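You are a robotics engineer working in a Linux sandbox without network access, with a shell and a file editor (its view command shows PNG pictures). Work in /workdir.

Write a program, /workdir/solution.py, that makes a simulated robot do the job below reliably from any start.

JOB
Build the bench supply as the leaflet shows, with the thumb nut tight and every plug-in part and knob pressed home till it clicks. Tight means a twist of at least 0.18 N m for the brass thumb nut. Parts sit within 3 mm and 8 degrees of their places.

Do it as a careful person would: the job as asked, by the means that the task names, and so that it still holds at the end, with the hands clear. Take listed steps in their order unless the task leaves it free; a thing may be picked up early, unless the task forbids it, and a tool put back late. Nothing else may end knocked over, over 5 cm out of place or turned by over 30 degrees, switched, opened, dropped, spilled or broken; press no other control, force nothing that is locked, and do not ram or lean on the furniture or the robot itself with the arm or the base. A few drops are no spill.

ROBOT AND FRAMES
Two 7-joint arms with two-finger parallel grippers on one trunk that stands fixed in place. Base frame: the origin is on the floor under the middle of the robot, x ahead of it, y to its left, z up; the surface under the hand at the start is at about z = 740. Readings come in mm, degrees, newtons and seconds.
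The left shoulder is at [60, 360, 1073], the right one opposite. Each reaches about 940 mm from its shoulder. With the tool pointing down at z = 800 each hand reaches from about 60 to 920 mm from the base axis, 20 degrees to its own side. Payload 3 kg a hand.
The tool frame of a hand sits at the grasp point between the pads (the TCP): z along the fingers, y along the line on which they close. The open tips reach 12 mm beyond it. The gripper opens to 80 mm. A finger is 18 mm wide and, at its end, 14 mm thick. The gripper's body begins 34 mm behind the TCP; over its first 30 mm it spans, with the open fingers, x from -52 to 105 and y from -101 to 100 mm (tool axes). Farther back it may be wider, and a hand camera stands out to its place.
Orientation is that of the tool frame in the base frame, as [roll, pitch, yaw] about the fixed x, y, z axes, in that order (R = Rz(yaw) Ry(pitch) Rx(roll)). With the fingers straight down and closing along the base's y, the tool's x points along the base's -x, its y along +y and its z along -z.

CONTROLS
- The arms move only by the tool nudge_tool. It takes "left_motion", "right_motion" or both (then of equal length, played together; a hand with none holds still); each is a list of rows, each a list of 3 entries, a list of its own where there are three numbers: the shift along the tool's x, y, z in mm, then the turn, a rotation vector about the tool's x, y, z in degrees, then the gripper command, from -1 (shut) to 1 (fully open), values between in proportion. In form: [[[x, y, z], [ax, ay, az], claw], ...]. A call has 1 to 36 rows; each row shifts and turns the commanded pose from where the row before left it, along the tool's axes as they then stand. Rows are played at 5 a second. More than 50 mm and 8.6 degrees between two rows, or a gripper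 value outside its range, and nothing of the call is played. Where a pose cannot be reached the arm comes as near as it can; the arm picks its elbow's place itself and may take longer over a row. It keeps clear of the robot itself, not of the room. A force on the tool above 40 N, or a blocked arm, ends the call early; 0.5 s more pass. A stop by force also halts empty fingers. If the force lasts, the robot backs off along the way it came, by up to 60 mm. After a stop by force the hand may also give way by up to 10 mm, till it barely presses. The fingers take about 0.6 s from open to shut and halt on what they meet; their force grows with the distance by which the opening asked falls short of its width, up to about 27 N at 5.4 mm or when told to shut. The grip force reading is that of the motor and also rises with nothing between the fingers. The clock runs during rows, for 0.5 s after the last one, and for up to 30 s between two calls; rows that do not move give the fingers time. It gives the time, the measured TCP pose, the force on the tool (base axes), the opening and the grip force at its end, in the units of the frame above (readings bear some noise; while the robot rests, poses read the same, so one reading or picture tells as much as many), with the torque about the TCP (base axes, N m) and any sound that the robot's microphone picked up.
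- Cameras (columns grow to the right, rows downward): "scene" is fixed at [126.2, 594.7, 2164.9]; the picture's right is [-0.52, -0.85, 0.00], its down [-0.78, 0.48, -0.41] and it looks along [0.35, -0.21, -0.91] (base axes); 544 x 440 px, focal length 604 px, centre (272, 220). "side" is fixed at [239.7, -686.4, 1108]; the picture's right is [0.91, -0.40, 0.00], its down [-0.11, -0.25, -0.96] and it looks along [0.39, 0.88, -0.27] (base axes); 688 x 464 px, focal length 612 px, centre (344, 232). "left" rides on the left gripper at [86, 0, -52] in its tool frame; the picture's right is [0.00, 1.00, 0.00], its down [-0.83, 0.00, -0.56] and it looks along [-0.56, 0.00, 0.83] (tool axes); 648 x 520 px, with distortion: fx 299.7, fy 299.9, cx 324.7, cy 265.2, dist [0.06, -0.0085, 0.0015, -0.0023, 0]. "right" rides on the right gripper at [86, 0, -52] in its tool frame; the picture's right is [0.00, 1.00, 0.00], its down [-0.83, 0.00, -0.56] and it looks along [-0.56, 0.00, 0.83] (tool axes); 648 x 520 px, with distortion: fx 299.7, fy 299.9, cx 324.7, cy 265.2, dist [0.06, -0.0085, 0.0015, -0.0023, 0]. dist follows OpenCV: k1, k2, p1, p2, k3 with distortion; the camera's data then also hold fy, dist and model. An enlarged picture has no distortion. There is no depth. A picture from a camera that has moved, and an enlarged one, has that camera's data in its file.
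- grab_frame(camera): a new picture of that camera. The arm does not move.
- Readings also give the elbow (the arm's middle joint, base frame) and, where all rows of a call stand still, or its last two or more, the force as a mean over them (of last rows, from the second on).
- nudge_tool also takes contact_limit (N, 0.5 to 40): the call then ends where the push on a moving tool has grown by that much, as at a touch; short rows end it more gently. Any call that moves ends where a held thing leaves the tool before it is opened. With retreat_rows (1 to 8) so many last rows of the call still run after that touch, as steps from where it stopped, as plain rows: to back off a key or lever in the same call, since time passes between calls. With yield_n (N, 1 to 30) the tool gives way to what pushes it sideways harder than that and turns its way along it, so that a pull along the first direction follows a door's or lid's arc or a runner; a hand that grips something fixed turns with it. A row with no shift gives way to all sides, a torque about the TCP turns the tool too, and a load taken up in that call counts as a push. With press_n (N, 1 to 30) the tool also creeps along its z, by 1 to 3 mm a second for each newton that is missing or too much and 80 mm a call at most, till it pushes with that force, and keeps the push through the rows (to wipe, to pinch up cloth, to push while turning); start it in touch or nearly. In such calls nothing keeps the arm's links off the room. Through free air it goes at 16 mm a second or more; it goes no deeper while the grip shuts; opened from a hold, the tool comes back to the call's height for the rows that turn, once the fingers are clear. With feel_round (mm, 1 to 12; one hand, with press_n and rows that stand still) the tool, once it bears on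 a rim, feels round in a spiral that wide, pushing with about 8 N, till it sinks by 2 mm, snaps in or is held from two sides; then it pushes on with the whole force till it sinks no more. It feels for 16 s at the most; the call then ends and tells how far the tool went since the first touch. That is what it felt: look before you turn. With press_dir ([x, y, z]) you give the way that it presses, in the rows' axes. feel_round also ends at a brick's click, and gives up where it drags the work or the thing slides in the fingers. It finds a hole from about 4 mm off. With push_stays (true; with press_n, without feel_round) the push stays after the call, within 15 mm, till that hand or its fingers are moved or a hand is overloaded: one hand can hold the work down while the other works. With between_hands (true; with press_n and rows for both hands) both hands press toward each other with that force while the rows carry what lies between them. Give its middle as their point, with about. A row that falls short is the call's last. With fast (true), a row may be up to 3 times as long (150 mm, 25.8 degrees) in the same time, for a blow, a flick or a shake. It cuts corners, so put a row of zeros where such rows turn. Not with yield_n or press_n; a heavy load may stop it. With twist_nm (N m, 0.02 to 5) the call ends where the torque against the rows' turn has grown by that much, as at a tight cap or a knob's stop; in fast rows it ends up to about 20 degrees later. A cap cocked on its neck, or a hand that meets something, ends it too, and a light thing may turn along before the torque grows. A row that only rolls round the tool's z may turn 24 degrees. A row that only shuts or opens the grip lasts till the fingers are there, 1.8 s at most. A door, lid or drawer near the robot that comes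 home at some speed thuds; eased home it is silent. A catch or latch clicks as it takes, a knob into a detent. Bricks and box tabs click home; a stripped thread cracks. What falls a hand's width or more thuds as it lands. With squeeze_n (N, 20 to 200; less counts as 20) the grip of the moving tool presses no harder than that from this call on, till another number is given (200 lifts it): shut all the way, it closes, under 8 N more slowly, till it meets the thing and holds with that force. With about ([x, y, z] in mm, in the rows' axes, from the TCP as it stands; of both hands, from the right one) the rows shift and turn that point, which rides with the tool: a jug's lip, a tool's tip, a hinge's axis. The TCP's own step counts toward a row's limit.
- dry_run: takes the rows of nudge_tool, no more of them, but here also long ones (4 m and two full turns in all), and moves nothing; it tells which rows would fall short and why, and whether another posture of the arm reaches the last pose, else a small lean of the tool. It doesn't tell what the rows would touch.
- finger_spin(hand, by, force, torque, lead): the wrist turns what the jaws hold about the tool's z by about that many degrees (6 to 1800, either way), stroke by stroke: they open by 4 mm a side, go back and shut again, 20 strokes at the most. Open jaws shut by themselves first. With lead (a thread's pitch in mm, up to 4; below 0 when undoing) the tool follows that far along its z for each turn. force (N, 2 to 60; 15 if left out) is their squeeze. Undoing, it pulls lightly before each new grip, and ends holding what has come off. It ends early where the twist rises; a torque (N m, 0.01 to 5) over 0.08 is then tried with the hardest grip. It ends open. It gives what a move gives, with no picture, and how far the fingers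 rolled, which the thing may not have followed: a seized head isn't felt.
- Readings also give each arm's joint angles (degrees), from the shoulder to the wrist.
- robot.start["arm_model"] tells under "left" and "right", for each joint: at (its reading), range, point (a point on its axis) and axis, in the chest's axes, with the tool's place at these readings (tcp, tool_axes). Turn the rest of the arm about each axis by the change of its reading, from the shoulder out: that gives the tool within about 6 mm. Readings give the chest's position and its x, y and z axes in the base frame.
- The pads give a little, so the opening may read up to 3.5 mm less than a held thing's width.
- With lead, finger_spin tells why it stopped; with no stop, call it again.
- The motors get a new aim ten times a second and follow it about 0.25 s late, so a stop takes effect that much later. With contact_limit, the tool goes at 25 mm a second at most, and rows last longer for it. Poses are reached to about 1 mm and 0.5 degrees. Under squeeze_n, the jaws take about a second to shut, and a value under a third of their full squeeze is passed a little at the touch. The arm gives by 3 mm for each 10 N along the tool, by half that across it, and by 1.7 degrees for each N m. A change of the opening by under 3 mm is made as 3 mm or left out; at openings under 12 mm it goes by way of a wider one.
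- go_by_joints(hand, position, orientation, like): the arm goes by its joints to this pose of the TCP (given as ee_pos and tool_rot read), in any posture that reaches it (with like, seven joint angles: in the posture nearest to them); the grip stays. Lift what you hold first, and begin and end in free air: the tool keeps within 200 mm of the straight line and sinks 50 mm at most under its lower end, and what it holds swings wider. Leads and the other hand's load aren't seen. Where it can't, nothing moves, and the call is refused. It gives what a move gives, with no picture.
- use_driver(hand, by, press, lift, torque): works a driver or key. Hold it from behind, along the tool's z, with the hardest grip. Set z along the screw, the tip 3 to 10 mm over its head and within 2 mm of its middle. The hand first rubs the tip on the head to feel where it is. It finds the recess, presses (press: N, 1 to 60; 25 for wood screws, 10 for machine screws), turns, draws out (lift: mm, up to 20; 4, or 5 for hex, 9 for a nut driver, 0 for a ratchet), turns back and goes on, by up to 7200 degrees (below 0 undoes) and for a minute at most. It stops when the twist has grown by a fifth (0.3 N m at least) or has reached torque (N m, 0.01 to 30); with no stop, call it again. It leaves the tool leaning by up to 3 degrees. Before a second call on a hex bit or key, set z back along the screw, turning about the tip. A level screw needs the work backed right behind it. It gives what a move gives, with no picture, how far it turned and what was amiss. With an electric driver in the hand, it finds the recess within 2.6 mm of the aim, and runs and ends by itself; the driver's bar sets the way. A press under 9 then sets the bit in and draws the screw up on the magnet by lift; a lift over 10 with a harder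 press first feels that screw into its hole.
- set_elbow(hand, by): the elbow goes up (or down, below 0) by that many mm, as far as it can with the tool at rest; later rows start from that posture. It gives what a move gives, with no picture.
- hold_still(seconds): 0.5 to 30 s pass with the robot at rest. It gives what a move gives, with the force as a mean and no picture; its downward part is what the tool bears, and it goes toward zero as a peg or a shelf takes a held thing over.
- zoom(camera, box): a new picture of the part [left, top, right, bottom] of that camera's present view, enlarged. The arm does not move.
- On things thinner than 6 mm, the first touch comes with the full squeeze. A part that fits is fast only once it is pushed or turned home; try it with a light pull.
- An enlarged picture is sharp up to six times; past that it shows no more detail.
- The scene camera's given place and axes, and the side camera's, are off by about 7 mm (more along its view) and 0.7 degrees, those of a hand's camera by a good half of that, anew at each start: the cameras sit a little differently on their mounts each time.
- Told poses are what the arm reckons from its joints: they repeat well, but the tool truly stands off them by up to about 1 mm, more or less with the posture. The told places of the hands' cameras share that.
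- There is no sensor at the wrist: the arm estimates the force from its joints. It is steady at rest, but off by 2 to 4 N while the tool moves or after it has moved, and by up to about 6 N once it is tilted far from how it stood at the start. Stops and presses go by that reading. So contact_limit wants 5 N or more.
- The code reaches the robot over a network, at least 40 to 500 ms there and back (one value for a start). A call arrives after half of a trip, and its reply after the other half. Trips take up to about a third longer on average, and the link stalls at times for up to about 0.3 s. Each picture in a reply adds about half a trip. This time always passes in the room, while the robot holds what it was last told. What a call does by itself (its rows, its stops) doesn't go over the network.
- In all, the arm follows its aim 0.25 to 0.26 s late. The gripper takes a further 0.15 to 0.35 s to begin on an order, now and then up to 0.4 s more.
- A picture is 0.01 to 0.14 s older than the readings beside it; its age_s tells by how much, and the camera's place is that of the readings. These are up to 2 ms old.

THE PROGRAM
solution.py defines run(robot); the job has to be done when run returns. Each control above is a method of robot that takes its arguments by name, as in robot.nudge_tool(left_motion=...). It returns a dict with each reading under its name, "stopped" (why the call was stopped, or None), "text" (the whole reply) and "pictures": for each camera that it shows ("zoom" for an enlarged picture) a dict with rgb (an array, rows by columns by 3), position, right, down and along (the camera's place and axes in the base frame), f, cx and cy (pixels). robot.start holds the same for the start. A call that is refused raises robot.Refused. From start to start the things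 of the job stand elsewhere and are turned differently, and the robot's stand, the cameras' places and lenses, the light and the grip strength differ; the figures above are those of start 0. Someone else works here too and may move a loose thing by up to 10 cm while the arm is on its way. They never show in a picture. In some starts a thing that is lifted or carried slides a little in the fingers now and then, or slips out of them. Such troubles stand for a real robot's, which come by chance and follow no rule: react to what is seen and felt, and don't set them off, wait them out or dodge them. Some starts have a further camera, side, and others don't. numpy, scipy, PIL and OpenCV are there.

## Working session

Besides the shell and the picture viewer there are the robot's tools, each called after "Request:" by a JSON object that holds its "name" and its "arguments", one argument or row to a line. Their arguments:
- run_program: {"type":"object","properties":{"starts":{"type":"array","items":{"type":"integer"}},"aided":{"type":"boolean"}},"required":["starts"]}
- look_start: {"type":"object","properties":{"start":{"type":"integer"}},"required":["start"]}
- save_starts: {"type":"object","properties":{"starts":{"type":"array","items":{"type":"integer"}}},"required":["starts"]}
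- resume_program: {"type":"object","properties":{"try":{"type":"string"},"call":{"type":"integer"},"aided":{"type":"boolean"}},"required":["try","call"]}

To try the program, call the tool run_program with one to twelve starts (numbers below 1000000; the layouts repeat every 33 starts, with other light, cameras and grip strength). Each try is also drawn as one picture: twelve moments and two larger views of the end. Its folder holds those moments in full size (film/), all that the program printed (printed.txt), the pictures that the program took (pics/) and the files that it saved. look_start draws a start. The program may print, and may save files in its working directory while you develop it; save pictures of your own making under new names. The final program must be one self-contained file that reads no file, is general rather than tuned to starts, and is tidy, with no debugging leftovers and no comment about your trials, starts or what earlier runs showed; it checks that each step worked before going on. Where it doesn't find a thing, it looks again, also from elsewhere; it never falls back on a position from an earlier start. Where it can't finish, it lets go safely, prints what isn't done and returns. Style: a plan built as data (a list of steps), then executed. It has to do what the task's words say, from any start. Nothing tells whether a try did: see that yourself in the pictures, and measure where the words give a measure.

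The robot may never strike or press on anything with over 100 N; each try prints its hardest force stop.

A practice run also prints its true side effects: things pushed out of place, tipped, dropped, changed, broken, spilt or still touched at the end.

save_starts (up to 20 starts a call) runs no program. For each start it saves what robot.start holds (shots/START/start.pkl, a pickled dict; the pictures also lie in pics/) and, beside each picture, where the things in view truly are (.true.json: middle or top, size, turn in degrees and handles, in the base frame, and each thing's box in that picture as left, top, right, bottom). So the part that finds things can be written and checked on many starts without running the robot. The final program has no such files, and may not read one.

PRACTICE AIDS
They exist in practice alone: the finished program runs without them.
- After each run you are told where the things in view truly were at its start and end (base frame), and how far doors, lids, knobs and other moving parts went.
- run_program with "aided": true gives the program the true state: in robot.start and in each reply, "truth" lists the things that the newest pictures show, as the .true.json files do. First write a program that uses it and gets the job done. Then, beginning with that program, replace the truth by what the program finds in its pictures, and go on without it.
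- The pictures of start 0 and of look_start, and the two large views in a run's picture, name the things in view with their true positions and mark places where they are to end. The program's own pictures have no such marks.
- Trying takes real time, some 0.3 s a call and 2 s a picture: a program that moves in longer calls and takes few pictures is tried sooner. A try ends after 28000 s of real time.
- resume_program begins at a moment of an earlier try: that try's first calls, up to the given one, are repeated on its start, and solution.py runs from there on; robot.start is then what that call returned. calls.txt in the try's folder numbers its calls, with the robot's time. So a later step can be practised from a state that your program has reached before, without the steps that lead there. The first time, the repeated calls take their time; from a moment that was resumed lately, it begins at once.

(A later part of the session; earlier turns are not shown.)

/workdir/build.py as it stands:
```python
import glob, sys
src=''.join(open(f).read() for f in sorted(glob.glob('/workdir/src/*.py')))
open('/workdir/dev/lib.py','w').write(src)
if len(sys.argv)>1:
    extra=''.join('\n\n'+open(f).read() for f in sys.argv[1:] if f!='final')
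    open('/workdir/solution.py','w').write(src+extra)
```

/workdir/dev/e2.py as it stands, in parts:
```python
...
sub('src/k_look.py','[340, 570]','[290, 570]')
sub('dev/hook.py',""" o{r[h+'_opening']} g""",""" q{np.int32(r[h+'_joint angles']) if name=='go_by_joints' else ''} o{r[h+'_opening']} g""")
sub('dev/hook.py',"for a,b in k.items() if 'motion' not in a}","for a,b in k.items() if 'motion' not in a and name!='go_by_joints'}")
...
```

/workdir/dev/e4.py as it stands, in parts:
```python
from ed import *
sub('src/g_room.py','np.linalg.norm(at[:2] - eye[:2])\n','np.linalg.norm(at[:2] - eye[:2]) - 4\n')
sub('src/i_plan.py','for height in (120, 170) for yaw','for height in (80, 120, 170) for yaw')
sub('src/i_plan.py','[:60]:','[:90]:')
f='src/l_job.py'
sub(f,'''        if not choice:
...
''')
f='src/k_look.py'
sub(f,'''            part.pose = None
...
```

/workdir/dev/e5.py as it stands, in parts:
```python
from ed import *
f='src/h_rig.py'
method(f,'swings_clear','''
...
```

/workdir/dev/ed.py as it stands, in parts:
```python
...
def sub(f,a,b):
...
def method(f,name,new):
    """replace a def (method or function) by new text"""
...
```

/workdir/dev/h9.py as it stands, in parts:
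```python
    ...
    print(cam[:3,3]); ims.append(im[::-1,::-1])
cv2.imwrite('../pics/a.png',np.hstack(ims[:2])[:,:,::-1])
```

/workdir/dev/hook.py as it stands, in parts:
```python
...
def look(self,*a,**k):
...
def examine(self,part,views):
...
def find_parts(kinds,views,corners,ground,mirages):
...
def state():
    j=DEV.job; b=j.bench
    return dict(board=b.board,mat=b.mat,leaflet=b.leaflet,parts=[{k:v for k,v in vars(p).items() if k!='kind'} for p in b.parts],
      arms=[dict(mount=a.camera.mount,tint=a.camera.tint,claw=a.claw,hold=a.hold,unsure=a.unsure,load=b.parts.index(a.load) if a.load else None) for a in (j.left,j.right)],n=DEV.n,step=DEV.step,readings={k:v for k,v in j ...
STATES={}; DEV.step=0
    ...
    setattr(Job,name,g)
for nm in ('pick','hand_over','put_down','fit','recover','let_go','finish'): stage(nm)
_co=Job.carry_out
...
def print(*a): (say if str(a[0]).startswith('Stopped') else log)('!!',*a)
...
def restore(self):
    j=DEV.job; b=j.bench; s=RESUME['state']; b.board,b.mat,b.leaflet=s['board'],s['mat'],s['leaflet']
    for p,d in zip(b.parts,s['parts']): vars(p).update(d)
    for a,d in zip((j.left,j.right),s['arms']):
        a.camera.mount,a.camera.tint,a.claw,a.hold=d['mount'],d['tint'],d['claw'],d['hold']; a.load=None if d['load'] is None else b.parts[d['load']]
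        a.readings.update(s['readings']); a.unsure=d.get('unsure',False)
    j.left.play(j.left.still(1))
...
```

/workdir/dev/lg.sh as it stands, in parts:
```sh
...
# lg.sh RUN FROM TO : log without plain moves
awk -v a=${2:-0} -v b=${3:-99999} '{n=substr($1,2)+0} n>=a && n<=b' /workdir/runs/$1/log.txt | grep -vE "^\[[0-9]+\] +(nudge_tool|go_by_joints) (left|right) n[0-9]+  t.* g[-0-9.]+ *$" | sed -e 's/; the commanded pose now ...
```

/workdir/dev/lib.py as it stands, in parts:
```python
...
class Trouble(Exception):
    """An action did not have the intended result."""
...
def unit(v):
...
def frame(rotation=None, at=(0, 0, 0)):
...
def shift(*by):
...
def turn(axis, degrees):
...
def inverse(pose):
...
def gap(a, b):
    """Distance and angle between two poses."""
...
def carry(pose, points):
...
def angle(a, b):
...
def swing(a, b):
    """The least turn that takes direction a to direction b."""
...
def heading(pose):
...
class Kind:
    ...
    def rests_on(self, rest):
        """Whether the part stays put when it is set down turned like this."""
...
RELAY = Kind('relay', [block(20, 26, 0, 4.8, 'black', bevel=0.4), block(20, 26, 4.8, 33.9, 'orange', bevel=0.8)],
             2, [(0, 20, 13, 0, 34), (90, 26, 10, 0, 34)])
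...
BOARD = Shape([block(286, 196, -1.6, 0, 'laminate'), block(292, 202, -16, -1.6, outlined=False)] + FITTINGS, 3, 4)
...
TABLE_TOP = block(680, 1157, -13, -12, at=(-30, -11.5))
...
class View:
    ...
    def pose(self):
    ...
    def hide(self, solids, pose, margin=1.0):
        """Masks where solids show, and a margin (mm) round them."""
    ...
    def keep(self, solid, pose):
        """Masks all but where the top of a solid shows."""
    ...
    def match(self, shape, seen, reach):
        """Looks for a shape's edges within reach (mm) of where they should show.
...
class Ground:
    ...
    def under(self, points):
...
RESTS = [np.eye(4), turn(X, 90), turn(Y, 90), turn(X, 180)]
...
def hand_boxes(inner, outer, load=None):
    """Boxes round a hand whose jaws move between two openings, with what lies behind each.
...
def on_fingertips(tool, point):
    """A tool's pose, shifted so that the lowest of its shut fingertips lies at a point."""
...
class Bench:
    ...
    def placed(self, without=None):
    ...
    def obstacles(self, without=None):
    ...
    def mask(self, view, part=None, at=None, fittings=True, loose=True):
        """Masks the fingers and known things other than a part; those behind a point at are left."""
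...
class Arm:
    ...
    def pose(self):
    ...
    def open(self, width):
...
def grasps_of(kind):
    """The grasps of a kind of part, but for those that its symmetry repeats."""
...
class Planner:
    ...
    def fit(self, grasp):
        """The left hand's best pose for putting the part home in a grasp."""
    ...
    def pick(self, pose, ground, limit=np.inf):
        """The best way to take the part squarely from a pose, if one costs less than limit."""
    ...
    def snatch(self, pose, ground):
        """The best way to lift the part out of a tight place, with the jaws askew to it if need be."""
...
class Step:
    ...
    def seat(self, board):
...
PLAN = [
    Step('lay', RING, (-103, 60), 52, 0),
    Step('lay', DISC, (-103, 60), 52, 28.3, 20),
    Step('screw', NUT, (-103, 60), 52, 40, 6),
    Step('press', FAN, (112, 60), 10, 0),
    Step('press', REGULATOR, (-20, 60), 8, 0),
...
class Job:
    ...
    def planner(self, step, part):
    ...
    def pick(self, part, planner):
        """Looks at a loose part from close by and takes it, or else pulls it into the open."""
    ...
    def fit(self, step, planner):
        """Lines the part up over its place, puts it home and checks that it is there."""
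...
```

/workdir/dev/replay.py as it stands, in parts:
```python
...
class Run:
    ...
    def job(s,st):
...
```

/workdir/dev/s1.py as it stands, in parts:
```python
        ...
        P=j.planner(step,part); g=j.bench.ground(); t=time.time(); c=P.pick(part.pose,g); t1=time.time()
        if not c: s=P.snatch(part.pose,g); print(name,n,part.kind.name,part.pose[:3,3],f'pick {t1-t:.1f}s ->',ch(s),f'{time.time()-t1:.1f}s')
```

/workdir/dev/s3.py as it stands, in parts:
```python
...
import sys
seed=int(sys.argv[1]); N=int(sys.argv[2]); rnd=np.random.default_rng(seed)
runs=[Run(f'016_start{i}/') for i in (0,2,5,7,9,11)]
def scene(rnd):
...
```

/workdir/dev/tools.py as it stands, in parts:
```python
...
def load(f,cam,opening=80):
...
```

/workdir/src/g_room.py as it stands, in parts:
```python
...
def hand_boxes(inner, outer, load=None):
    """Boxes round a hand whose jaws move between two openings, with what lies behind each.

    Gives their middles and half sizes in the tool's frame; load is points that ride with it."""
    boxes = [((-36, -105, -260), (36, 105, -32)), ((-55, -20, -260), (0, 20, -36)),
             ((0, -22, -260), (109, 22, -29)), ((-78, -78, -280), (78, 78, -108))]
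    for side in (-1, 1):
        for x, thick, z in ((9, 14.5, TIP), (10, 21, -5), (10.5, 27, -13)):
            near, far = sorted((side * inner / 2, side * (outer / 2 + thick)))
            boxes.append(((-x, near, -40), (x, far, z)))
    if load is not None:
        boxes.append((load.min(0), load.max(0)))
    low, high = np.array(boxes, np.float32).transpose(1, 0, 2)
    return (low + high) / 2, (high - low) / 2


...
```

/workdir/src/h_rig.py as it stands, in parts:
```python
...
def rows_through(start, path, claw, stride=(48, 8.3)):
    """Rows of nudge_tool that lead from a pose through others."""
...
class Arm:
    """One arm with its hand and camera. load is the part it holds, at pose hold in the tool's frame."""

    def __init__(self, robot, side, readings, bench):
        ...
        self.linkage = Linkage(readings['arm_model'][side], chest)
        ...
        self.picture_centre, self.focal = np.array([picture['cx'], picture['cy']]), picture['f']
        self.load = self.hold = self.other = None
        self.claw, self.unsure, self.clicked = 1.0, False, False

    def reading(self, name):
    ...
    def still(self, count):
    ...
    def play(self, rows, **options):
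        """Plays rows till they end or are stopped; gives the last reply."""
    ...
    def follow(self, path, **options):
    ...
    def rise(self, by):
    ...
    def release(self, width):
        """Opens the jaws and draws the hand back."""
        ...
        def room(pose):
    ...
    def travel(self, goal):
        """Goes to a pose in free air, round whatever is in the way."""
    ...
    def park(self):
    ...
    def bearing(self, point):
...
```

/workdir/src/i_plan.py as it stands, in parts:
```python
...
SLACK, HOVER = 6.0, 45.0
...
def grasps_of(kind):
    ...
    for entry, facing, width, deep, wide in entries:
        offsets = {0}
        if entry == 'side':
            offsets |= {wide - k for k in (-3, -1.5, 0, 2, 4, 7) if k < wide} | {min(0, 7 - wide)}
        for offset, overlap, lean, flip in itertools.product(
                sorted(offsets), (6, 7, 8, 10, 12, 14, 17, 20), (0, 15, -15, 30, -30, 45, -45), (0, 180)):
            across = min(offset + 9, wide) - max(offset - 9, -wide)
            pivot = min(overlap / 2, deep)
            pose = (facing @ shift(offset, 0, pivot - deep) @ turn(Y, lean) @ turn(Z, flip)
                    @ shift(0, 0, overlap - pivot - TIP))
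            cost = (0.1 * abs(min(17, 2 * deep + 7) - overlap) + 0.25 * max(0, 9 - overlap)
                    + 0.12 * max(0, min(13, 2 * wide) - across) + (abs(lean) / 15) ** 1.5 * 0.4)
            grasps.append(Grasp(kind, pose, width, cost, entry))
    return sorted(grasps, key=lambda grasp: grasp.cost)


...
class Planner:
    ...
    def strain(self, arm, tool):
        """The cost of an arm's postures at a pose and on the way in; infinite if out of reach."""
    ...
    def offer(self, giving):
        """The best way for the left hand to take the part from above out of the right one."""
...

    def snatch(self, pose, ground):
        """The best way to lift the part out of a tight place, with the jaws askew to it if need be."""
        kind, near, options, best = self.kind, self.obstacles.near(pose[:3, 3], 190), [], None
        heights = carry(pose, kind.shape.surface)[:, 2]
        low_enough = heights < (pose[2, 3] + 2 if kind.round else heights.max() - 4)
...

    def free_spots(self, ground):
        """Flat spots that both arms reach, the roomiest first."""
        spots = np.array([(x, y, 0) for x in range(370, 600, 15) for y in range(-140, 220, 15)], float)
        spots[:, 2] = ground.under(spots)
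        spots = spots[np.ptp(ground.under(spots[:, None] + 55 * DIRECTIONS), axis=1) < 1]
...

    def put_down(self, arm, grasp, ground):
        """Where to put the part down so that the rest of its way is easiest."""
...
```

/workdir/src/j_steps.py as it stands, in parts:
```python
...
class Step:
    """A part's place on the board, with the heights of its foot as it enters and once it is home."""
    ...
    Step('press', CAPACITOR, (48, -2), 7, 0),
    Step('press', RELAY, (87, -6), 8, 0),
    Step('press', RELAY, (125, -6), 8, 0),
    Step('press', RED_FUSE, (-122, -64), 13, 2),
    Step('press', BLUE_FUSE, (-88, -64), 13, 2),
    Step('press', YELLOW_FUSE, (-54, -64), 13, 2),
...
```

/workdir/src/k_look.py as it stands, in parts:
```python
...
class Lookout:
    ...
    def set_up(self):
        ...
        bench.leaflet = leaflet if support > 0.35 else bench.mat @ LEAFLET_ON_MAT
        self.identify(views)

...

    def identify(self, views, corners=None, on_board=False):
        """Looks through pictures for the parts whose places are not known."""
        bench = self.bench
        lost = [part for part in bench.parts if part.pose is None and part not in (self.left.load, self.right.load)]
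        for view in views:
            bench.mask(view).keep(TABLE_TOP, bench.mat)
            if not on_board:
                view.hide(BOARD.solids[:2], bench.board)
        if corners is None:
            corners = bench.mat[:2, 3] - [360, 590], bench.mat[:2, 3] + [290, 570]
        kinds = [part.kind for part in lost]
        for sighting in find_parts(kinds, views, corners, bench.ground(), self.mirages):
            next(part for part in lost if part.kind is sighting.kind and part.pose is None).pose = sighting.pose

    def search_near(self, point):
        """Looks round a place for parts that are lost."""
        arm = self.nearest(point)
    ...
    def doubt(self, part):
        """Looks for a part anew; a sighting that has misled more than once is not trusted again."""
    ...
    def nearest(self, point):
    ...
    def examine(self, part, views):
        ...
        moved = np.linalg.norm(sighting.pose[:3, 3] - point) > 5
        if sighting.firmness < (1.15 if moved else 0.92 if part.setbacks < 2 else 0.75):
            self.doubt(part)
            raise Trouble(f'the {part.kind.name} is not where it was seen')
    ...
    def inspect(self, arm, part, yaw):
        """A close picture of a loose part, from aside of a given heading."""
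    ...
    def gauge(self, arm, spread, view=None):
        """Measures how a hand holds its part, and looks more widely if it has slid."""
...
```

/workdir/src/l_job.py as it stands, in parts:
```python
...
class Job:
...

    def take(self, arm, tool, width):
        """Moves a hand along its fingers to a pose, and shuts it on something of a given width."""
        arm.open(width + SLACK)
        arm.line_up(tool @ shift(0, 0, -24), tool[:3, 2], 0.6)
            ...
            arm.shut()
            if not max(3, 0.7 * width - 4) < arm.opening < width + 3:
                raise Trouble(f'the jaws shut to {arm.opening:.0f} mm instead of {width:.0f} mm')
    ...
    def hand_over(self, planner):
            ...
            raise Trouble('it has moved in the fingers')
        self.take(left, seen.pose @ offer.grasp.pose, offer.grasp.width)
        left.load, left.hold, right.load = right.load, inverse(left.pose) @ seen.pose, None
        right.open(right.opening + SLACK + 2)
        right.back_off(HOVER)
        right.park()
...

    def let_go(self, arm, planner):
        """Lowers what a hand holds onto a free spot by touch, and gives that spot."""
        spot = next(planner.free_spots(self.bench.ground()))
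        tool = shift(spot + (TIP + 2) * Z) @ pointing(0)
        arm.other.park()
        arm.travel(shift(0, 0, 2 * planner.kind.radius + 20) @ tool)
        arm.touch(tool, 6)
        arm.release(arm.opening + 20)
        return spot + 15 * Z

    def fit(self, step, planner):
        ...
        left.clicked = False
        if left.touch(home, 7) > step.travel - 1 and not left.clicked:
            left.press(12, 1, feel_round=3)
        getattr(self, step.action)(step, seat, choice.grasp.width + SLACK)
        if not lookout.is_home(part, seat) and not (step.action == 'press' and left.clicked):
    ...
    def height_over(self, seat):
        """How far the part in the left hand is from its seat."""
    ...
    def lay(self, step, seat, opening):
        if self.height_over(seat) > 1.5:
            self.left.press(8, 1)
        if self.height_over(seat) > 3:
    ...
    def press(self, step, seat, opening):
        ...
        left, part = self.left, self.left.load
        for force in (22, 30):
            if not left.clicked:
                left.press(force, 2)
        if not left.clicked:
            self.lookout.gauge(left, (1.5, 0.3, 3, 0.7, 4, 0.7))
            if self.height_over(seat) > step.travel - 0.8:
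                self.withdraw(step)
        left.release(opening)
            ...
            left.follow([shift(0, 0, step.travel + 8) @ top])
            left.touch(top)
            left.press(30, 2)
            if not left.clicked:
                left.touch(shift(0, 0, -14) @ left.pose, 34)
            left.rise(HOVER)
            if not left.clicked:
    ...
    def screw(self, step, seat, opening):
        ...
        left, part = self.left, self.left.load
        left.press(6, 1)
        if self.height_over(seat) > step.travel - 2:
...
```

View /workdir/pics/a.png

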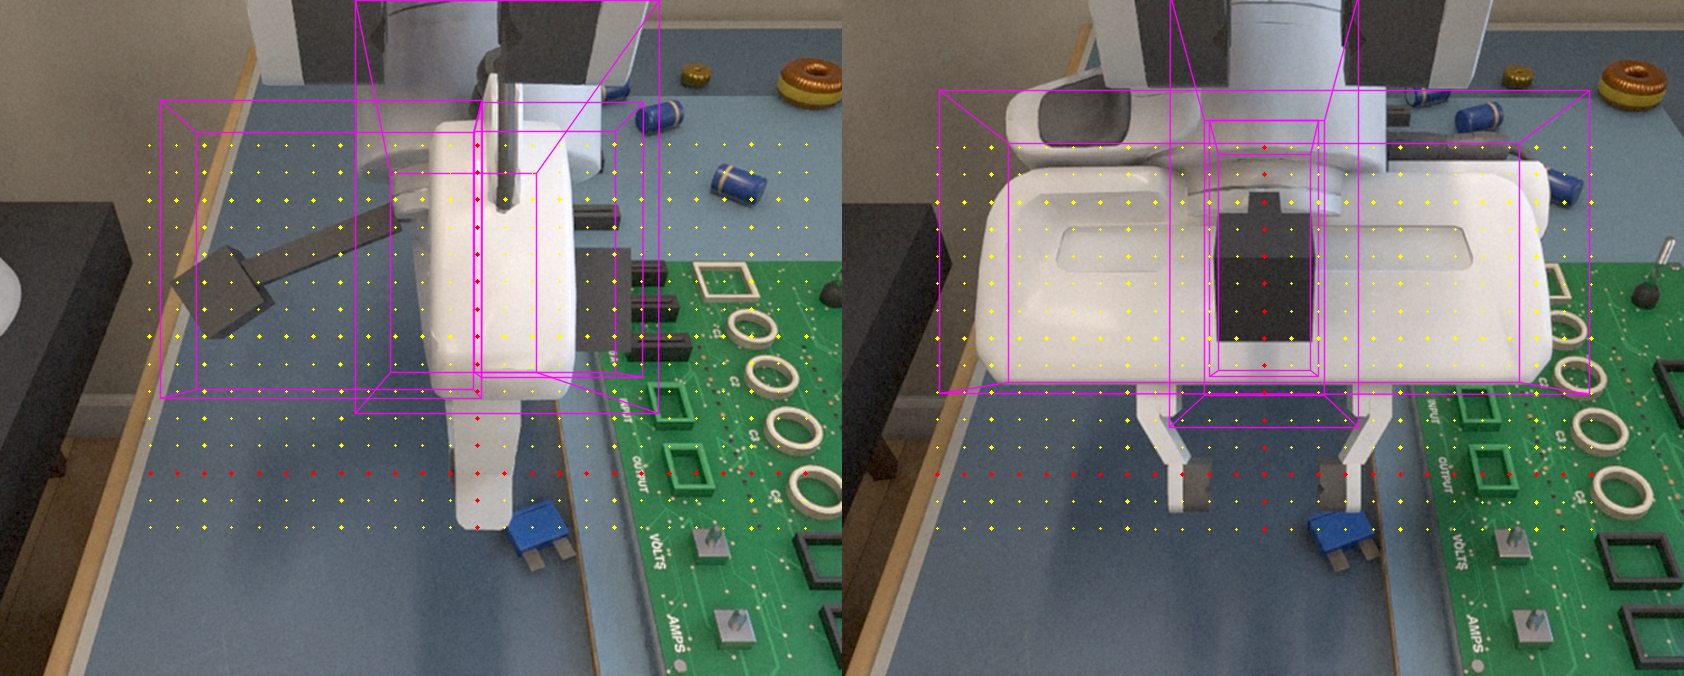

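```bash
cd /workdir/dev; rm -f ../pics/a.png; sed -i 's/np.hstack(ims\[:2\])/ims[2]/' h9.py; python3 h9.py
```

```text
[  20.11 -299.45  -51.04]
[300.43  -0.1  -49.65]
[-299.63   -1.01  -48.65]
```

View /workdir/pics/a.png

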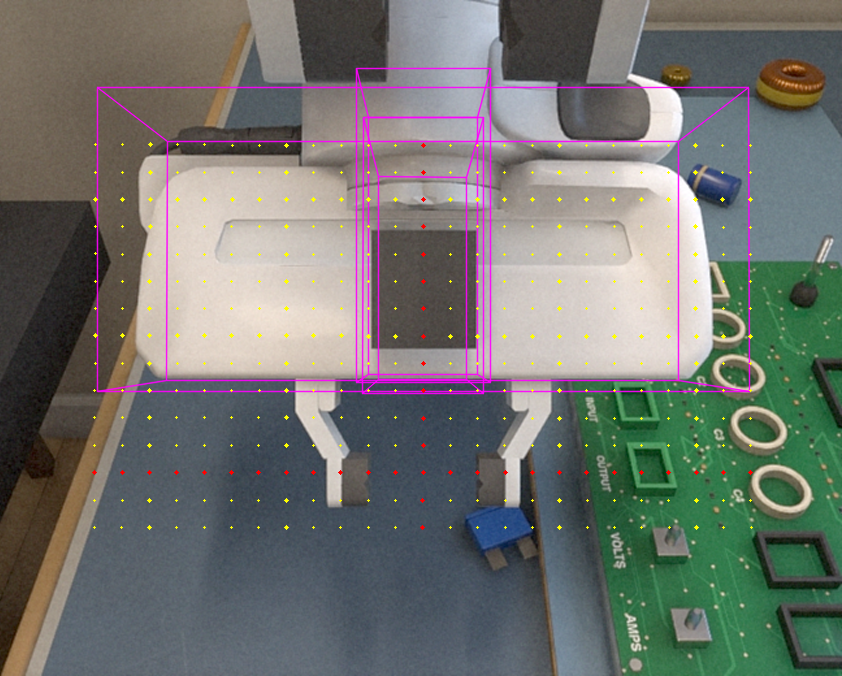

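```bash
cd /workdir; python3 - <<'E'
import sys; sys.path.insert(0,'dev')
from ed import *
sub('src/g_room.py','''    boxes = [((-36, -105, -260), (36, 105, -32)), ((-55, -20, -260), (0, 20, -36)),
             ((0, -22, -260), (109, 22, -29)), ((-78, -78, -280), (78, 78, -108))]
''','''    boxes = [((-x, -y, -280), (x, y, z)) for x, y, z in ((22, 103, -32), (27, 104, -50), (34, 106, -70), (78, 78, -112))]
    boxes += [((low, -19, -260), (high, 19, z)) for low, high, z in ((-54, 0, -42), (0, 69, -62), (69, 110, -46))]
''')
E
python3 build.py; cd dev; cat > s4.py <<'E'
from s3 import *
for line in open(sys.argv[1]):
    if not line.startswith('NONE'): continue
    seed,n=map(int,line.split()[1:3]); j,step,part,pose,g,foot,mode=scene(np.random.default_rng([seed,n])); P=j.planner(step,part); t=time.time(); c=P.pick(pose,g); how='pick'
    if not c: c=P.snatch(pose,g); how='snatch' if c else 'NONE'
    print(how,*line.split()[1:5],f'c{c.cost if c else 0:.1f}',*line.split()[6:9],f'{time.time()-t:.0f}s',flush=True)
E
cp /tmp/s3_1.txt hard1.txt; cp /tmp/s3_2.txt hard2.txt; sed -i 's/^seed=int(sys.argv\[1\]); N=int(sys.argv\[2\]); rnd=np.random.default_rng(seed)$//; s/^if __name__==.__main__.:$/&\n  seed=int(sys.argv[1]); N=int(sys.argv[2])/' s3.py; (OMP_NUM_THREADS=1 python3 s4.py hard1.txt > /tmp/a1 & OMP_NUM_THREADS=1 python3 s4.py hard2.txt > /tmp/a2; OMP_NUM_THREADS=1 python3 s1.py; wait); cat /tmp/a1 /tmp/a2
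```

```text
016_start11 389 capacitor [743.02 382.21 763.76] pick 2.4s -> left askew w32 lean12 c2.4 yaw 160 g[-3.66  2.54  0.86] 3.4s
016_start11 397 capacitor [756.39 357.38 763.52] pick 21.8s -> left askew w38 lean12 c2.1 yaw 40 g[-9.35  2.86 -0.28] 6.2s
016_start11 413 capacitor [758.04 353.43 763.79] pick 24.1s -> left askew w27 lean0 c1.7 yaw 150 g[-0.41  2.77 -0.01] 4.2s
016_start9 761 relay [891.34 -98.97 749.56] pick 2.7s -> right askew w29 lean38 c5.4 yaw 70 g[-16.29   2.26 -11.65] 12.0s
016_start9 750 relay [ 886.   -127.98  749.33] pick 1.9s -> right askew w35 lean38 c3.8 yaw -20 g[-12.61   9.29  -1.26] 7.2s
017_start5 521 red fuse [840.82 470.41 743.66] pick 0.1s -> left askew w33 lean12 c3.5 yaw 130 g[-11.65   0.12   8.88] 2.4s
snatch 1 5 1 capacitor c4.5 d844 leaf(36,38) board(-217,238) 14s
snatch 1 28 2 red_fuse c1.8 d687 leaf(-48,-102) board(-94,130) 2s
pick 1 29 0 red_knob c2.5 d715 leaf(-70,-115) board(108,124) 3s
pick 1 30 0 yellow_fuse c10.3 d678 leaf(-58,-51) board(-129,123) 1s
NONE 1 49 1 rectifier c0.0 d830 leaf(20,26) board(289,217) 9s
pick 1 50 1 clamp_disc c3.8 d789 leaf(15,35) board(-196,212) 1s
NONE 1 54 1 fan c0.0 d829 leaf(50,61) board(-222,246) 6s
NONE 1 58 1 terminal c0.0 d804 leaf(47,26) board(-228,240) 7s
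NONE 1 74 1 yellow_fuse c0.0 d854 leaf(1,34) board(278,201) 2s
snatch 1 81 2 terminal c3.5 d700 leaf(-35,-95) board(-101,143) 15s
snatch 1 109 0 terminal c1.2 d733 leaf(-36,-170) board(52,158) 8s
NONE 1 110 1 red_fuse c0.0 d838 leaf(25,32) board(295,222) 3s
snatch 2 13 0 terminal c3.7 d805 leaf(-42,-153) board(91,159) 21s
snatch 2 20 0 rectifier c2.2 d714 leaf(-33,-185) board(6,148) 9s
snatch 2 80 0 regulator c1.9 d727 leaf(-46,-111) board(118,132) 3s
NONE 2 91 1 thumb_nut c0.0 d823 leaf(3,22) board(-198,322) 3s
snatch 2 106 0 yellow_fuse c3.5 d790 leaf(-77,-105) board(139,124) 3s
```

```bash
cd /workdir/dev; cat > s5.py <<'E'
from replay import *
import sys
r=Run('016_start5/'); st=r.states[min(r.states)]
order=list(range(20))
if '-s' in sys.argv: order[11:13]=[12,11]
sel=[int(a) for a in sys.argv[1:] if a[0]!='-'] or range(20)
for i in sel:
    step=PLAN[order[i]]; out=f'{i} {step.kind.name[:9]:9}'
    for at,yaw in (((616,244),-90),((666,194),-90),((616,344),-90),((607,299),180),((640,244),0),((640,244),90)):
        j=r.job(st); b=j.bench; b.board=shift(*at,768)@turn(Z,yaw)
        if at[0]==666: b.leaflet=shift(50,-50,0)@b.leaflet; b.mat=shift(50,-50,0)@b.mat
        for p in b.parts: p.pose=None
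        for k in order[:i]: b.parts[k].pose,b.parts[k].seated=PLAN[k].seat(b.board),True
        P=j.planner(step,b.parts[order[i]]); best={}
        for g in grasps_of(step.kind):
            if g.entry=='top' and g.possible and g.cost<best.get(g.width,(9,))[0]:
                f=P.fit(g)
                if f and f.cost+g.cost<best.get(g.width,(9,))[0]: best[g.width]=(f.cost+g.cost,angle(g.pose[:3,2],-Z))
        out+=' | '+' '.join(f'w{w:.0f}:{c:.1f}'+(f'/{l:.0f}' if l>1 else '') for w,(c,l) in sorted(best.items()))
    print(out,flush=True)
E
(OMP_NUM_THREADS=1 python3 s5.py > /tmp/a1 & OMP_NUM_THREADS=1 python3 s5.py -s 11 12 > /tmp/a2; wait); cat /tmp/a1 /tmp/a2
```

```text
0 ring tran | w56:0.9 | w56:0.9 | w56:0.9 | w56:0.9 | w56:0.9 | w56:0.9
1 clamp dis | w22:1.4 | w22:1.4 | w22:1.4 | w22:1.4 | w22:1.4 | w22:1.4
2 thumb nut | w28:0.7 | w28:0.7 | w28:0.7 | w28:0.7 | w28:0.7 | w28:0.7
3 fan       | w18:0.0 w54:0.1 | w18:0.0 w54:0.1 | w18:0.0 w54:0.1 | w18:0.1 w54:0.0 | w18:0.1 w54:0.0 | w18:0.0 w54:0.1
4 regulator | w22:0.1 w40:0.0 | w22:0.1 w40:0.0 | w22:0.1 w40:0.0 | w22:0.0 w40:0.1 | w22:0.0 w40:0.1 | w22:0.1 w40:0.0
5 regulator | w22:0.1 w40:0.5 | w22:0.1 w40:0.5 | w22:0.1 w40:0.5 | w22:0.0 w40:0.6 | w22:0.0 w40:0.6 | w22:0.1 w40:0.5
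6 rectifier | w28:2.3 | w28:2.3 | w28:2.3 | w28:2.4 | w28:2.4 | w28:2.3
7 capacitor | w22:0.0 | w22:0.0 | w22:0.0 | w22:0.0 | w22:0.0 | w22:0.0
8 capacitor | w22:0.0 | w22:0.0 | w22:0.0 | w22:0.0 | w22:0.0 | w22:0.0
9 capacitor | w22:0.0 | w22:0.0 | w22:0.0 | w22:0.0 | w22:0.0 | w22:0.0
10 capacitor | w22:0.0 | w22:0.0 | w22:0.0 | w22:0.0 | w22:0.0 | w22:0.0
11 relay     | w26:0.8/15 | w26:0.8/15 | w26:0.8/15 | w26:0.7/15 | w26:0.7/15 | w26:0.8/15
12 relay     | w26:2.0/30 | w26:2.0/30 | w26:2.0/30 |  |  | w26:2.0/30
13 red fuse  | w10:0.3 w30:0.4 | w10:0.3 w30:0.4 | w10:0.3 w30:0.4 | w10:0.4 w30:0.3 | w10:0.4 w30:0.3 | w10:0.3 w30:0.4
14 blue fuse | w10:0.5 w30:0.4 | w10:0.5 w30:0.4 | w10:0.5 w30:0.4 | w10:0.6 w30:0.3 | w10:0.6 w30:0.3 | w10:0.5 w30:0.4
15 yellow fu | w10:0.5 w30:0.4 | w10:0.5 w30:0.4 | w10:0.5 w30:0.4 | w10:0.6 w30:0.3 | w10:0.6 w30:0.3 | w10:0.5 w30:0.4
16 terminal  | w14:0.8 w22:1.0 | w14:0.8 w22:1.0 | w14:0.8 w22:1.0 | w14:0.7 w22:1.1 | w14:0.7 w22:1.1 | w14:0.8 w22:1.0
17 terminal  | w14:0.8 w22:0.8 | w14:0.8 w22:0.8 | w14:0.8 w22:0.8 | w14:0.7 w22:0.9 | w14:0.7 w22:0.9 | w14:0.8 w22:0.8
18 red knob  | w22:0.5 | w22:0.5 | w22:0.5 | w22:0.5 | w22:0.5 | w22:0.5
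19 white kno | w22:0.5 | w22:0.5 | w22:0.5 | w22:0.5 | w22:0.5 | w22:0.5
11 relay     | w20:0.0 w26:2.0/30 | w20:0.0 w26:2.0/30 | w20:0.0 w26:2.0/30 | w20:0.1 |  | w20:0.0 w26:2.0/30
12 relay     | w26:0.8/15 | w26:0.8/15 | w26:0.8/15 | w26:0.7/15 | w26:0.7/15 | w26:0.8/15
```

```bash
cd /workdir; python3 - <<'E'
import sys; sys.path.insert(0,'dev')
from ed import *
sub('src/i_plan.py','''        offsets = {0}
        if entry == 'side':
            offsets |= {wide - k for k in (-3, -1.5, 0, 2, 4, 7) if k < wide} | {min(0, 7 - wide)}
        for offset, overlap, lean, flip in itertools.product(
                sorted(offsets), (6, 7, 8, 10, 12, 14, 17, 20), (0, 15, -15, 30, -30, 45, -45), (0, 180)):
''','''        offsets = {0}
        if entry == 'side':
            offsets |= {wide - k for k in (-3, -1.5, 0, 2, 4, 7) if k < wide} | {min(0, 7 - wide)}
        stances = list(itertools.product(sorted(offsets), (0, 15, -15, 30, -30, 45, -45)))
        if entry == 'top' and 9 <= wide <= 14:
            stances += [(offset, 0) for offset in (-9, -4, 4, 9)]
        for (offset, lean), overlap, flip in itertools.product(stances, (6, 7, 8, 10, 12, 14, 17, 20), (0, 180)):
''')
sub('src/i_plan.py','''+ (abs(lean) / 15) ** 1.5 * 0.4)''','''+ (abs(lean) / 15) ** 1.5 * 0.4
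                    + 0.05 * abs(offset) * (entry == 'top'))''')
sub('src/j_steps.py','''    Step('press', RELAY, (87, -6), 8, 0),
    Step('press', RELAY, (125, -6), 8, 0),
''','''    Step('press', RELAY, (125, -6), 8, 0),
    Step('press', RELAY, (87, -6), 8, 0),
''')
sub('dev/s5.py',"best[g.width]=(f.cost+g.cost,angle(g.pose[:3,2],-Z))","best[g.width]=(f.cost+g.cost,angle(g.pose[:3,2],-Z)+100*round(np.hypot(*g.pose[:2,3])))")
E
python3 build.py; cd dev; python3 s5.py 6 11 12 16
```

```text
6 rectifier | w28:2.3 | w28:2.3 | w28:2.3 | w28:2.4 | w28:2.4 | w28:2.3
11 relay     | w20:0.0 w26:2.0/230 | w20:0.0 w26:2.0/230 | w20:0.0 w26:2.0/230 | w20:0.1 w26:2.1/900 | w26:2.0/900 | w20:0.0 w26:2.0/230
12 relay     | w26:0.8/115 | w26:0.8/115 | w26:0.8/115 | w26:0.7/115 | w26:0.7/115 | w26:0.8/115
16 terminal  | w14:0.8 w22:1.0 | w14:0.8 w22:1.0 | w14:0.8 w22:1.0 | w14:0.7 w22:1.1 | w14:0.7 w22:1.1 | w14:0.8 w22:1.0
```

```bash
cd /workdir; cat runs/016*/log.txt runs/017*/log.txt runs/015*/log.txt | grep -E "^\[[0-9]+\] part " | python3 -c "
import sys,re,collections
d=collections.defaultdict(list)
for l in sys.stdin:
    m=re.match(r'\[\d+\] part (.*?) (-?[\d.]+)/([\d.]+) at \[(.*?)\] moved \[ *([\d.]+)',l); k,q,s,p,mv=m.groups(); d[k].append((round(float(s)+.5*float(q),2),float(mv),float(p.split()[2])))
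for k,v in d.items(): v.sort(); print(k,len(v),' '.join(f'{a}'+('m' if b>5 else '')+('B' if z>775 else '') for a,b,z in v[:14] if a<1.12))
"; cat runs/016*/log.txt runs/017*/log.txt | grep -E "\] find [0-9]/" | cut -d: -f2- | awk '{print $1,$2,$3}' | sort | uniq -c | awk '{printf "%s %s %s; ",$2,$3,($3~/^[0-9]/?"":$4)}'
```

```text
ring transformer 18 
clamp disc 18 
thumb nut 23 1.01 1.05 1.05 1.06 1.06 1.06 1.07 1.07 1.08 1.08 1.09 1.09 1.09 1.09
fan 26 1.09
regulator 57 0.45m 1.02 1.06 1.06 1.06 1.07 1.08 1.08 1.1 1.11
rectifier 31 1.09
capacitor 185 -0.1m -0.06m -0.01m 1.01
relay 115 1.01 1.06 1.08 1.1
red fuse 56 
blue fuse 17 1.08 1.08 1.11
yellow fuse 18 1.09
terminal 52 0.07B 0.27mB 0.49mB 0.51B 0.61mB 0.62mB 0.64B 0.64mB 0.66mB 0.68B 0.68mB 0.69 0.71mB 0.74mB
red knob 12 
white knob 6 1.11
  ; capacitor 0.73 ; capacitor 0.81 ; capacitor 0.86 ; capacitor 0.87 ; capacitor 0.87 ; capacitor 0.93 ; fan 1.08 ; red fuse 1.00; red fuse 1.01; red fuse 1.02; red fuse 1.03; regulator 0.84 ; regulator 0.89 ; regulator 0.92 ; relay 0.91 ; relay 0.91 ; relay 0.92 ; relay 0.92 ; relay 0.93 ; relay 0.93 ; relay 0.94 ; relay 0.94 ; terminal 0.41 ; terminal 0.42 ; terminal 0.44 ; terminal 0.46 ; terminal 0.47 ; terminal 0.48 ; terminal 0.48 ; terminal 0.51 ; terminal 0.52 ; terminal 0.52 ; terminal 0.52 ; terminal 0.53 ; terminal 0.53 ; terminal 0.54 ; terminal 0.57 ; terminal 0.60 ; terminal 0.61 ; terminal 0.62 ; terminal 0.66 ; terminal 0.66 ; terminal 0.70 ; terminal 0.72 ; terminal 0.77 ; terminal 0.80 ; terminal 0.90 ; terminal 0.92 ; 
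```

```bash
cd /workdir; grep -h finger_spin runs/016_start{0,5,7}/log.txt | sed -e 's/stops so far.*//' -e 's/  */ /g' -e "s/{.*}//" | cut -c1-330; grep -n -A6 finger_spin runs/016_start0/calls.txt | head -20 | cut -c1-300
```

```text
[125] finger_spin left n0  t265 p[675.4 347.5 830.4] r[-178.7 -0.9 -49.8] F[1.1 1. 0.3] M[-0.27, 0.09, 0.01] q o43.2 g0.0 fingers rolled: 1130.0 | strokes: 7
[131] finger_spin left n0  t331 p[673.9 347.9 826.9] r[-179.3 0.5 -39.8] F[ 1.7 1.8 -0.9] M[-0.4, 0.11, 0.02] q o41.8 g0.1 fingers rolled: 890.0 | strokes: 6
[133] finger_spin left n0  t357 p[673.6 348.1 825.8] r[-179.7 0.4 62.9] F[1.8 1.8 0. ] M[-0.29, 0.03, -0.15] q o41.8 g0.1 the twist at the wrist rose to the torque asked for fingers rolled: 134.0 | strokes: 3
[133] finger_spin left n0  t264 p[711.5 240.2 828.6] r[-179.9 -0.9 -54.2] F[ 0. -0.7 1.9] M[0.03, 0.18, 0.09] q o41.8 g0.1 fingers rolled: 1140.0 | strokes: 7
[135] finger_spin left n0  t327 p[711.4 240.1 825.4] r[180. -0.2 -44.9] F[0.1 0.7 0.8] M[-0.07, 0.19, 0.11] q o41.8 g0.0 fingers rolled: 890.0 | strokes: 6
[142] finger_spin left n0  t369 p[713.5 240.7 826.3] r[-179.5 -0.8 -25.6] F[0.6 0.2 0.6] M[-0.01, 0.07, 0.11] q o41.6 g0.1 the twist at the wrist rose to the torque asked for fingers rolled: 200.0 | strokes: 5
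[138] finger_spin left n0  t290 p[675.7 347.1 829.6] r[-179.6 -1. -44.6] F[ 2.8 0.1 -1.5] M[-0.19, -0.11, 0.0] q o41.8 g0.0 fingers rolled: 1130.0 | strokes: 7
[140] finger_spin left n0  t354 p[675.8 346.8 828. ] r[-179.7 0.1 -45.6] F[ 1. 0.2 -0.6] M[-0.34, -0.02, -0.08] q o41.8 g0.2 fingers rolled: 900.0 | strokes: 6
[141] finger_spin left n0  t428 p[674.9 346.2 829. ] r[179.7 -0.9 142.6] F[1. 2.1 0.7] M[-0.29, -0.01, 0.13] q o41.7 g0.0 the twist at the wrist rose to the torque asked for fingers rolled: 350.0 | strokes: 9
125:125 264.6 s finger_spin
126-126 266.1 s nudge_tool
127-127 267.2 s nudge_tool
128-128 268.2 s nudge_tool
129-129 269.3 s nudge_tool
130-130 270.3 s nudge_tool
131:131 331.0 s finger_spin
132-132 332.6 s nudge_tool
133:133 356.6 s finger_spin
134-134 357.6 s nudge_tool
135-135 357.8 s zoom
136-136 361.9 s go_by_joints
137-137 364.0 s go_by_joints
138-138 366.1 s go_by_joints
139-139 366.3 s zoom
```

```bash
cd /workdir; python3 - <<'E'
import sys; sys.path.insert(0,'dev')
from ed import *
f='src/h_rig.py'
method(f,'touch','''
    def touch(self, goal, force=8, stride=5):
        """Goes toward a pose till it meets something; gives how far it stopped short."""
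        self.play(rows_through(self.pose, [goal], self.claw, (stride, 2)) + self.still(1), contact_limit=force)
        return gap(self.pose, goal)[0]
''')
method(f,'press','''
    def press(self, force, **options):
        """Bears straight down with a force for a moment."""
        self.play(self.still(5), press_n=force, press_dir=(self.pose[:3, :3].T @ -Z).tolist(), **options)

    def push(self, home, most, feels=0):
        """Pushes down toward a pose in small steps, till something clicks or the push gets too hard.

        The steps slant inward, as the arm gives outward. On a rim, it feels round for the way in."""
        rest, aim = self.reading('wrist_force')[2], self.pose[:3, 3]
        inward, force = unit((self.linkage.points[0] - aim) * [1, 1, 0]), 0
        for _ in range(24):
            if self.clicked or force > most or self.pose[2, 3] < home[2, 3] - 3:
                break
            before, by = self.pose[2, 3], 2.4 * (0.3 * inward * (force > 3) - Z)
            self.follow([shift(by) @ self.pose])
            aim, force = aim + by, self.reading('wrist_force')[2] - rest
            height = self.pose[2, 3] - home[2, 3]
            if force > 9 and height > (2.2 if feels else 3.2) and before - self.pose[2, 3] < 0.3:
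                if not feels:
                    break
                self.press(12, feel_round=2.5)
                aim, force, feels = self.pose[:3, 3], 0, feels - 1
        self.follow([shift(self.pose[:3, 3] - aim) @ self.pose])
''')
sub(f,'''load is the part it holds, at pose hold in the tool's frame."""''','''

    load is the part it holds, at pose hold in the tool's frame; up is the way up for setting it down."""'''.lstrip(' '))
sub(f,'camera. \n','camera.\n')
sub(f,'self.load = self.hold = self.other = None','self.load = self.hold = self.up = self.other = None')

f='src/i_plan.py'
sub(f,'''    def snatch(self, pose, ground):
        """The best way to lift the part out of a tight place, with the jaws askew to it if need be."""
        kind, near, options, best = self.kind, self.obstacles.near(pose[:3, 3], 190), [], None
''','''    def snatch(self, kind, pose, ground):
        """The best way to lift a part out of a tight place, with the jaws askew to it if need be."""
        near, options, best = self.obstacles.near(pose[:3, 3], 190), [], None
''')
sub(f,'''        spots = np.array([(x, y, 0) for x in range(370, 600, 15) for y in range(-140, 220, 15)], float)
''','''        front = self.left.bench.mat[0, 3] - 255
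        spots = np.array([(x, y, 0) for x in np.arange(front, 620, 15) for y in range(-140, 220, 15)], float)
''')
sub(f,'''    def put_down(self, arm, grasp, ground):''','''    def let_go(self, arm, ground):
        """A tool's pose with the fingertips on a free spot, in which the held part hangs as it lay."""
        level = swing(carry(DOWN, arm.up), Z) @ DOWN
        for spot in itertools.islice(self.free_spots(ground), 4):
            tools = [on_fingertips(turn(Z, yaw) @ tilt, spot + 2 * Z)
                     for tilt in (level, DOWN) for yaw in (0, 45, -45, 90, -90, 180)]
            for tool in tools:
                if self.obstacles.room(shift(0, 0, 6) @ tool, hand_boxes(0, 80)) > 5 and self.strain(arm, tool) < 1.5:
                    return tool
        raise Trouble('there is no room to set it down')

    def put_down(self, arm, grasp, ground):''')

f='src/l_job.py'
method(f,'pick','''
    def pick(self, part, planner, aside=False):
        """Looks at a loose part from close by and takes it; aside if it is only in the way."""
        lookout, ground = self.lookout, self.bench.ground()

        def best_way():
            return not aside and planner.pick(part.pose, ground) or planner.snatch(part.kind, part.pose, ground)

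        choice = best_way()
        arm = choice.arm if choice else lookout.nearest(part.pose[:3, 3])
        arm.other.park()
        views = lookout.inspect(arm, part, heading(choice.tool) + 180 if choice else arm.bearing(part.pose[:3, 3]))
        for again in range(4):
            if views:
                views = lookout.examine(part, views[-2:])
                choice = best_way()
            if not choice:
                return self.make_room(part, planner.step, bool(views) and not aside)
            hover = choice.tool @ shift(0, 0, -HOVER)
            if again and choice.arm is arm and max(gap(arm.pose, hover)) < 20:
                break
            arm = choice.arm
            arm.other.park()
            arm.open(choice.grasp.width + SLACK + 10)
            arm.travel(hover)
            views.append(arm.look(part.pose[:3, 3], part.kind.radius + 25))
        self.take(arm, choice.tool, choice.grasp)
        arm.load, arm.hold, arm.up, part.pose = part, inverse(arm.pose) @ part.pose, arm.pose[2, :3], None
        arm.unsure, self.bench.snags = choice.grasp.entry == 'askew', self.bench.snags[:0]
        arm.rise(HOVER)
        if not arm.unsure:
            lookout.gauge(arm, (2, 0.4, 2, 1, 6, 1) if choice.grasp.entry != 'other' else (3, 1, 3, 12, 12, 8))
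''')
method(f,'drag','''
    def make_room(self, part, step, wanted):
        """Lifts a neighbour away from a wanted part that can't be taken, or else looks for the part anew."""
        bench = self.bench
        bench.snags = bench.snags[:0]
        others = [other for other in bench.placed(part) if not other.seated and gap(other.pose, part.pose)[0] < 120]
        if wanted and others:
            other = min(others, key=lambda other: (other.setbacks, gap(other.pose, part.pose)[0]))
            other.setbacks += 1
            return self.pick(other, self.planner(step, other), aside=True)
        self.lookout.doubt(part)
        raise Trouble(f'there is no way to take the {part.kind.name}')
''')
sub(f,'''    def take(self, arm, tool, width):
        """Moves a hand along its fingers to a pose, and shuts it on something of a given width."""
''','''    def take(self, arm, tool, grasp):
        """Moves a hand along its fingers to a pose, and shuts it on a part."""
        width = grasp.width
        least = 0.7 * (grasp.kind.shape.size.min() if grasp.entry == 'askew' else width) - 4
''')
sub(f,'max(3, 0.7 * width - 4) <','max(3, least) <')
sub(f,'self.take(left, seen.pose @ offer.grasp.pose, offer.grasp.width)','self.take(left, seen.pose @ offer.grasp.pose, offer.grasp)')
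sub(f,'''        right.open(right.opening + SLACK + 2)
''','''        left.up = left.hold[:3, 2] if planner.kind.rests_on(RESTS[0]) else -Z
        right.open(right.opening + SLACK + 2)
''')
method(f,'let_go','''
    def let_go(self, arm, planner):
        """Lowers what a hand holds onto a free spot by touch, and gives that spot."""
        tool = planner.let_go(arm, self.bench.ground())
        arm.other.park()
        arm.travel(shift(0, 0, 1.5 * arm.load.kind.radius + 20) @ tool)
        arm.touch(tool, 6)
        arm.release(arm.opening + 20)
        return tool[:3, 3]
''')
sub(f,'''        if left.touch(home, 7) > step.travel - 1 and not left.clicked:
            left.press(12, 1, feel_round=3)
''','''        if left.touch(home, 7, 1.5) > step.travel - 1 and not left.clicked:
            left.press(12, feel_round=3)
''')
sub(f,'self.left.press(8, 1)','self.left.press(8)')
sub(f,'left.press(6, 1)','left.press(6)')
sub(f,'''        for force in (22, 30):
            if not left.clicked:
                left.press(force, 2)
''','''        left.push(seat @ inverse(left.hold), 29, feels=2)
''')
sub(f,'''            if self.height_over(seat) > step.travel - 0.8:
''','''            if self.height_over(seat) > 3.5:
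''')
sub(f,'''            left.touch(top)
            left.press(30, 2)
            if not left.clicked:
                left.touch(shift(0, 0, -14) @ left.pose, 34)
''','''            left.touch(top, 7, 1.5)
            left.push(top, 33)
''')

f='src/k_look.py'
method(f,'identify','''
    def identify(self, views, corners=None, on_board=False):
        """Looks through pictures for the parts whose places are not known; last, if asked, on the board."""
        bench = self.bench
        if corners is None:
            corners = bench.mat[:2, 3] - [370, 590], bench.mat[:2, 3] + [290, 570]
        for hidden, least in (([BOARD.solids[:2]], 0.65), ([], 0)) if on_board else (([BOARD.solids[:2]], 0),):
            lost = [part for part in bench.parts if part.pose is None and part not in (self.left.load, self.right.load)]
            for view in views:
                bench.mask(view).keep(TABLE_TOP, bench.mat)
                for solids in hidden:
                    view.hide(solids, bench.board)
            for sighting in find_parts([part.kind for part in lost], views, corners, bench.ground(), self.mirages):
                if sighting.worth > least:
                    next(part for part in lost if part.kind is sighting.kind and part.pose is None).pose = sighting.pose
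''')
sub(f,'''        if sighting.firmness < (1.15 if moved else 0.92 if part.setbacks < 2 else 0.75):
''','''        lenient = part.setbacks > 1 and ground.under(point) < bench.board[2, 3] - 1
        if sighting.firmness < (1.15 if moved else 0.75 if lenient else 0.92):
''')
sub('dev/hook.py',"'hold':","'hold':") if False else None
sub('dev/hook.py',"hold=a.hold,unsure","hold=a.hold,up=a.up,unsure")
sub('dev/hook.py',"a.unsure=d.get('unsure',False)","a.unsure=d.get('unsure',False); a.up=d.get('up',-Z)")
sub('dev/hook.py',"'recover',","'recover','make_room',")
for g in ('s1','s3','s4'): 
    s=open(f'dev/{g}.py').read().replace('P.snatch(part.pose','P.snatch(part.kind,part.pose').replace('P.snatch(pose','P.snatch(part.kind,pose'); open(f'dev/{g}.py','w').write(s)
E
sed -n 26,34p src/h_rig.py; python3 build.py; cat dev/lint.py | head -30; cd dev; python3 lint.py
```

```text
class Arm:
    """One arm with its hand and camera.

    load is the part it holds, at pose hold in the tool's frame; up is the way up for setting it down."""

    def __init__(self, robot, side, readings, bench):
        self.robot, self.side, self.readings, self.bench = robot, side, readings, bench
import ast,symtable,builtins,re,sys,collections
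src=open('/workdir/dev/lib.py').read(); top=symtable.symtable(src,'x','exec'); G={s.get_name() for s in top.get_symbols() if s.is_assigned() or s.is_imported() or s.is_namespace()}
def walk(t):
    for s in t.get_symbols():
        if s.is_global() and s.is_referenced() and s.get_name() not in G and not hasattr(builtins,s.get_name()): print('undefined',s.get_name(),'in',t.get_name())
        if t.get_type()=='function' and s.is_local() and not s.is_referenced() and not s.get_name().startswith(('_','.')) and not any(s.get_name() in c.get_identifiers() for c in t.get_children()) and s.get_name()!='self': print('unused',s.get_name(),'in',t.get_name())
    for c in t.get_children(): walk(c)
walk(top)
words=collections.Counter(re.findall(r'\w+',src)); T=ast.parse(src)
for n in ast.walk(T):
    if isinstance(n,(ast.FunctionDef,ast.ClassDef)) and words[n.name]<2 and not n.name.startswith('__'): print('never used',n.name)
for g in G:
    if words[g]<2: print('never used',g)
defs={n.name for n in ast.walk(T) if isinstance(n,ast.FunctionDef)}|{n.attr for n in ast.walk(T) if isinstance(n,ast.Attribute) and isinstance(n.ctx,ast.Store)}|{n.target.id for n in ast.walk(T) if isinstance(n,ast.AnnAssign)}
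for n in ast.walk(T):
    if isinstance(n,ast.Attribute) and n.attr not in defs and isinstance(n.value,ast.Name) and n.value.id in 'self arm left right bench lookout planner part step choice grasp offer view kind job'.split() and n.attr not in ('CORNER','CELL'): print('attr?',n.value.id,n.attr,n.lineno)
for i,l in enumerate(src.split('\n')):
    if len(l)>120: print('long',i+1,len(l))
unused around in lathed
unused solid in sample_edges
unused normals in sample_edges
unused u in walled
unused v in walled
unused x in walled
unused y in walled
unused high in walled
unused paint in walled
unused wall in walled
unused link in finger_solids
unused side in link
unused shape in refine
unused step in lambda
unused facing in sight_fingers
unused tool_seen in seen_with
unused moved in seen_with
unused paints in spots_of
unused steps in find_board
unused board in find_mat
unused mat in find_leaflet
unused spot in search_part
unused steps in search_part
unused width in fingertips
unused without in placed
unused loose in mask
unused depth in mask
unused level in meeting
unused turns in offer
unused tall in free_spots
unused spot in let_go
unused spin in put_down
attr? bench mean 586
long 746 125
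long 1005 121
long 1094 121
long 1522 125
long 1523 121
```

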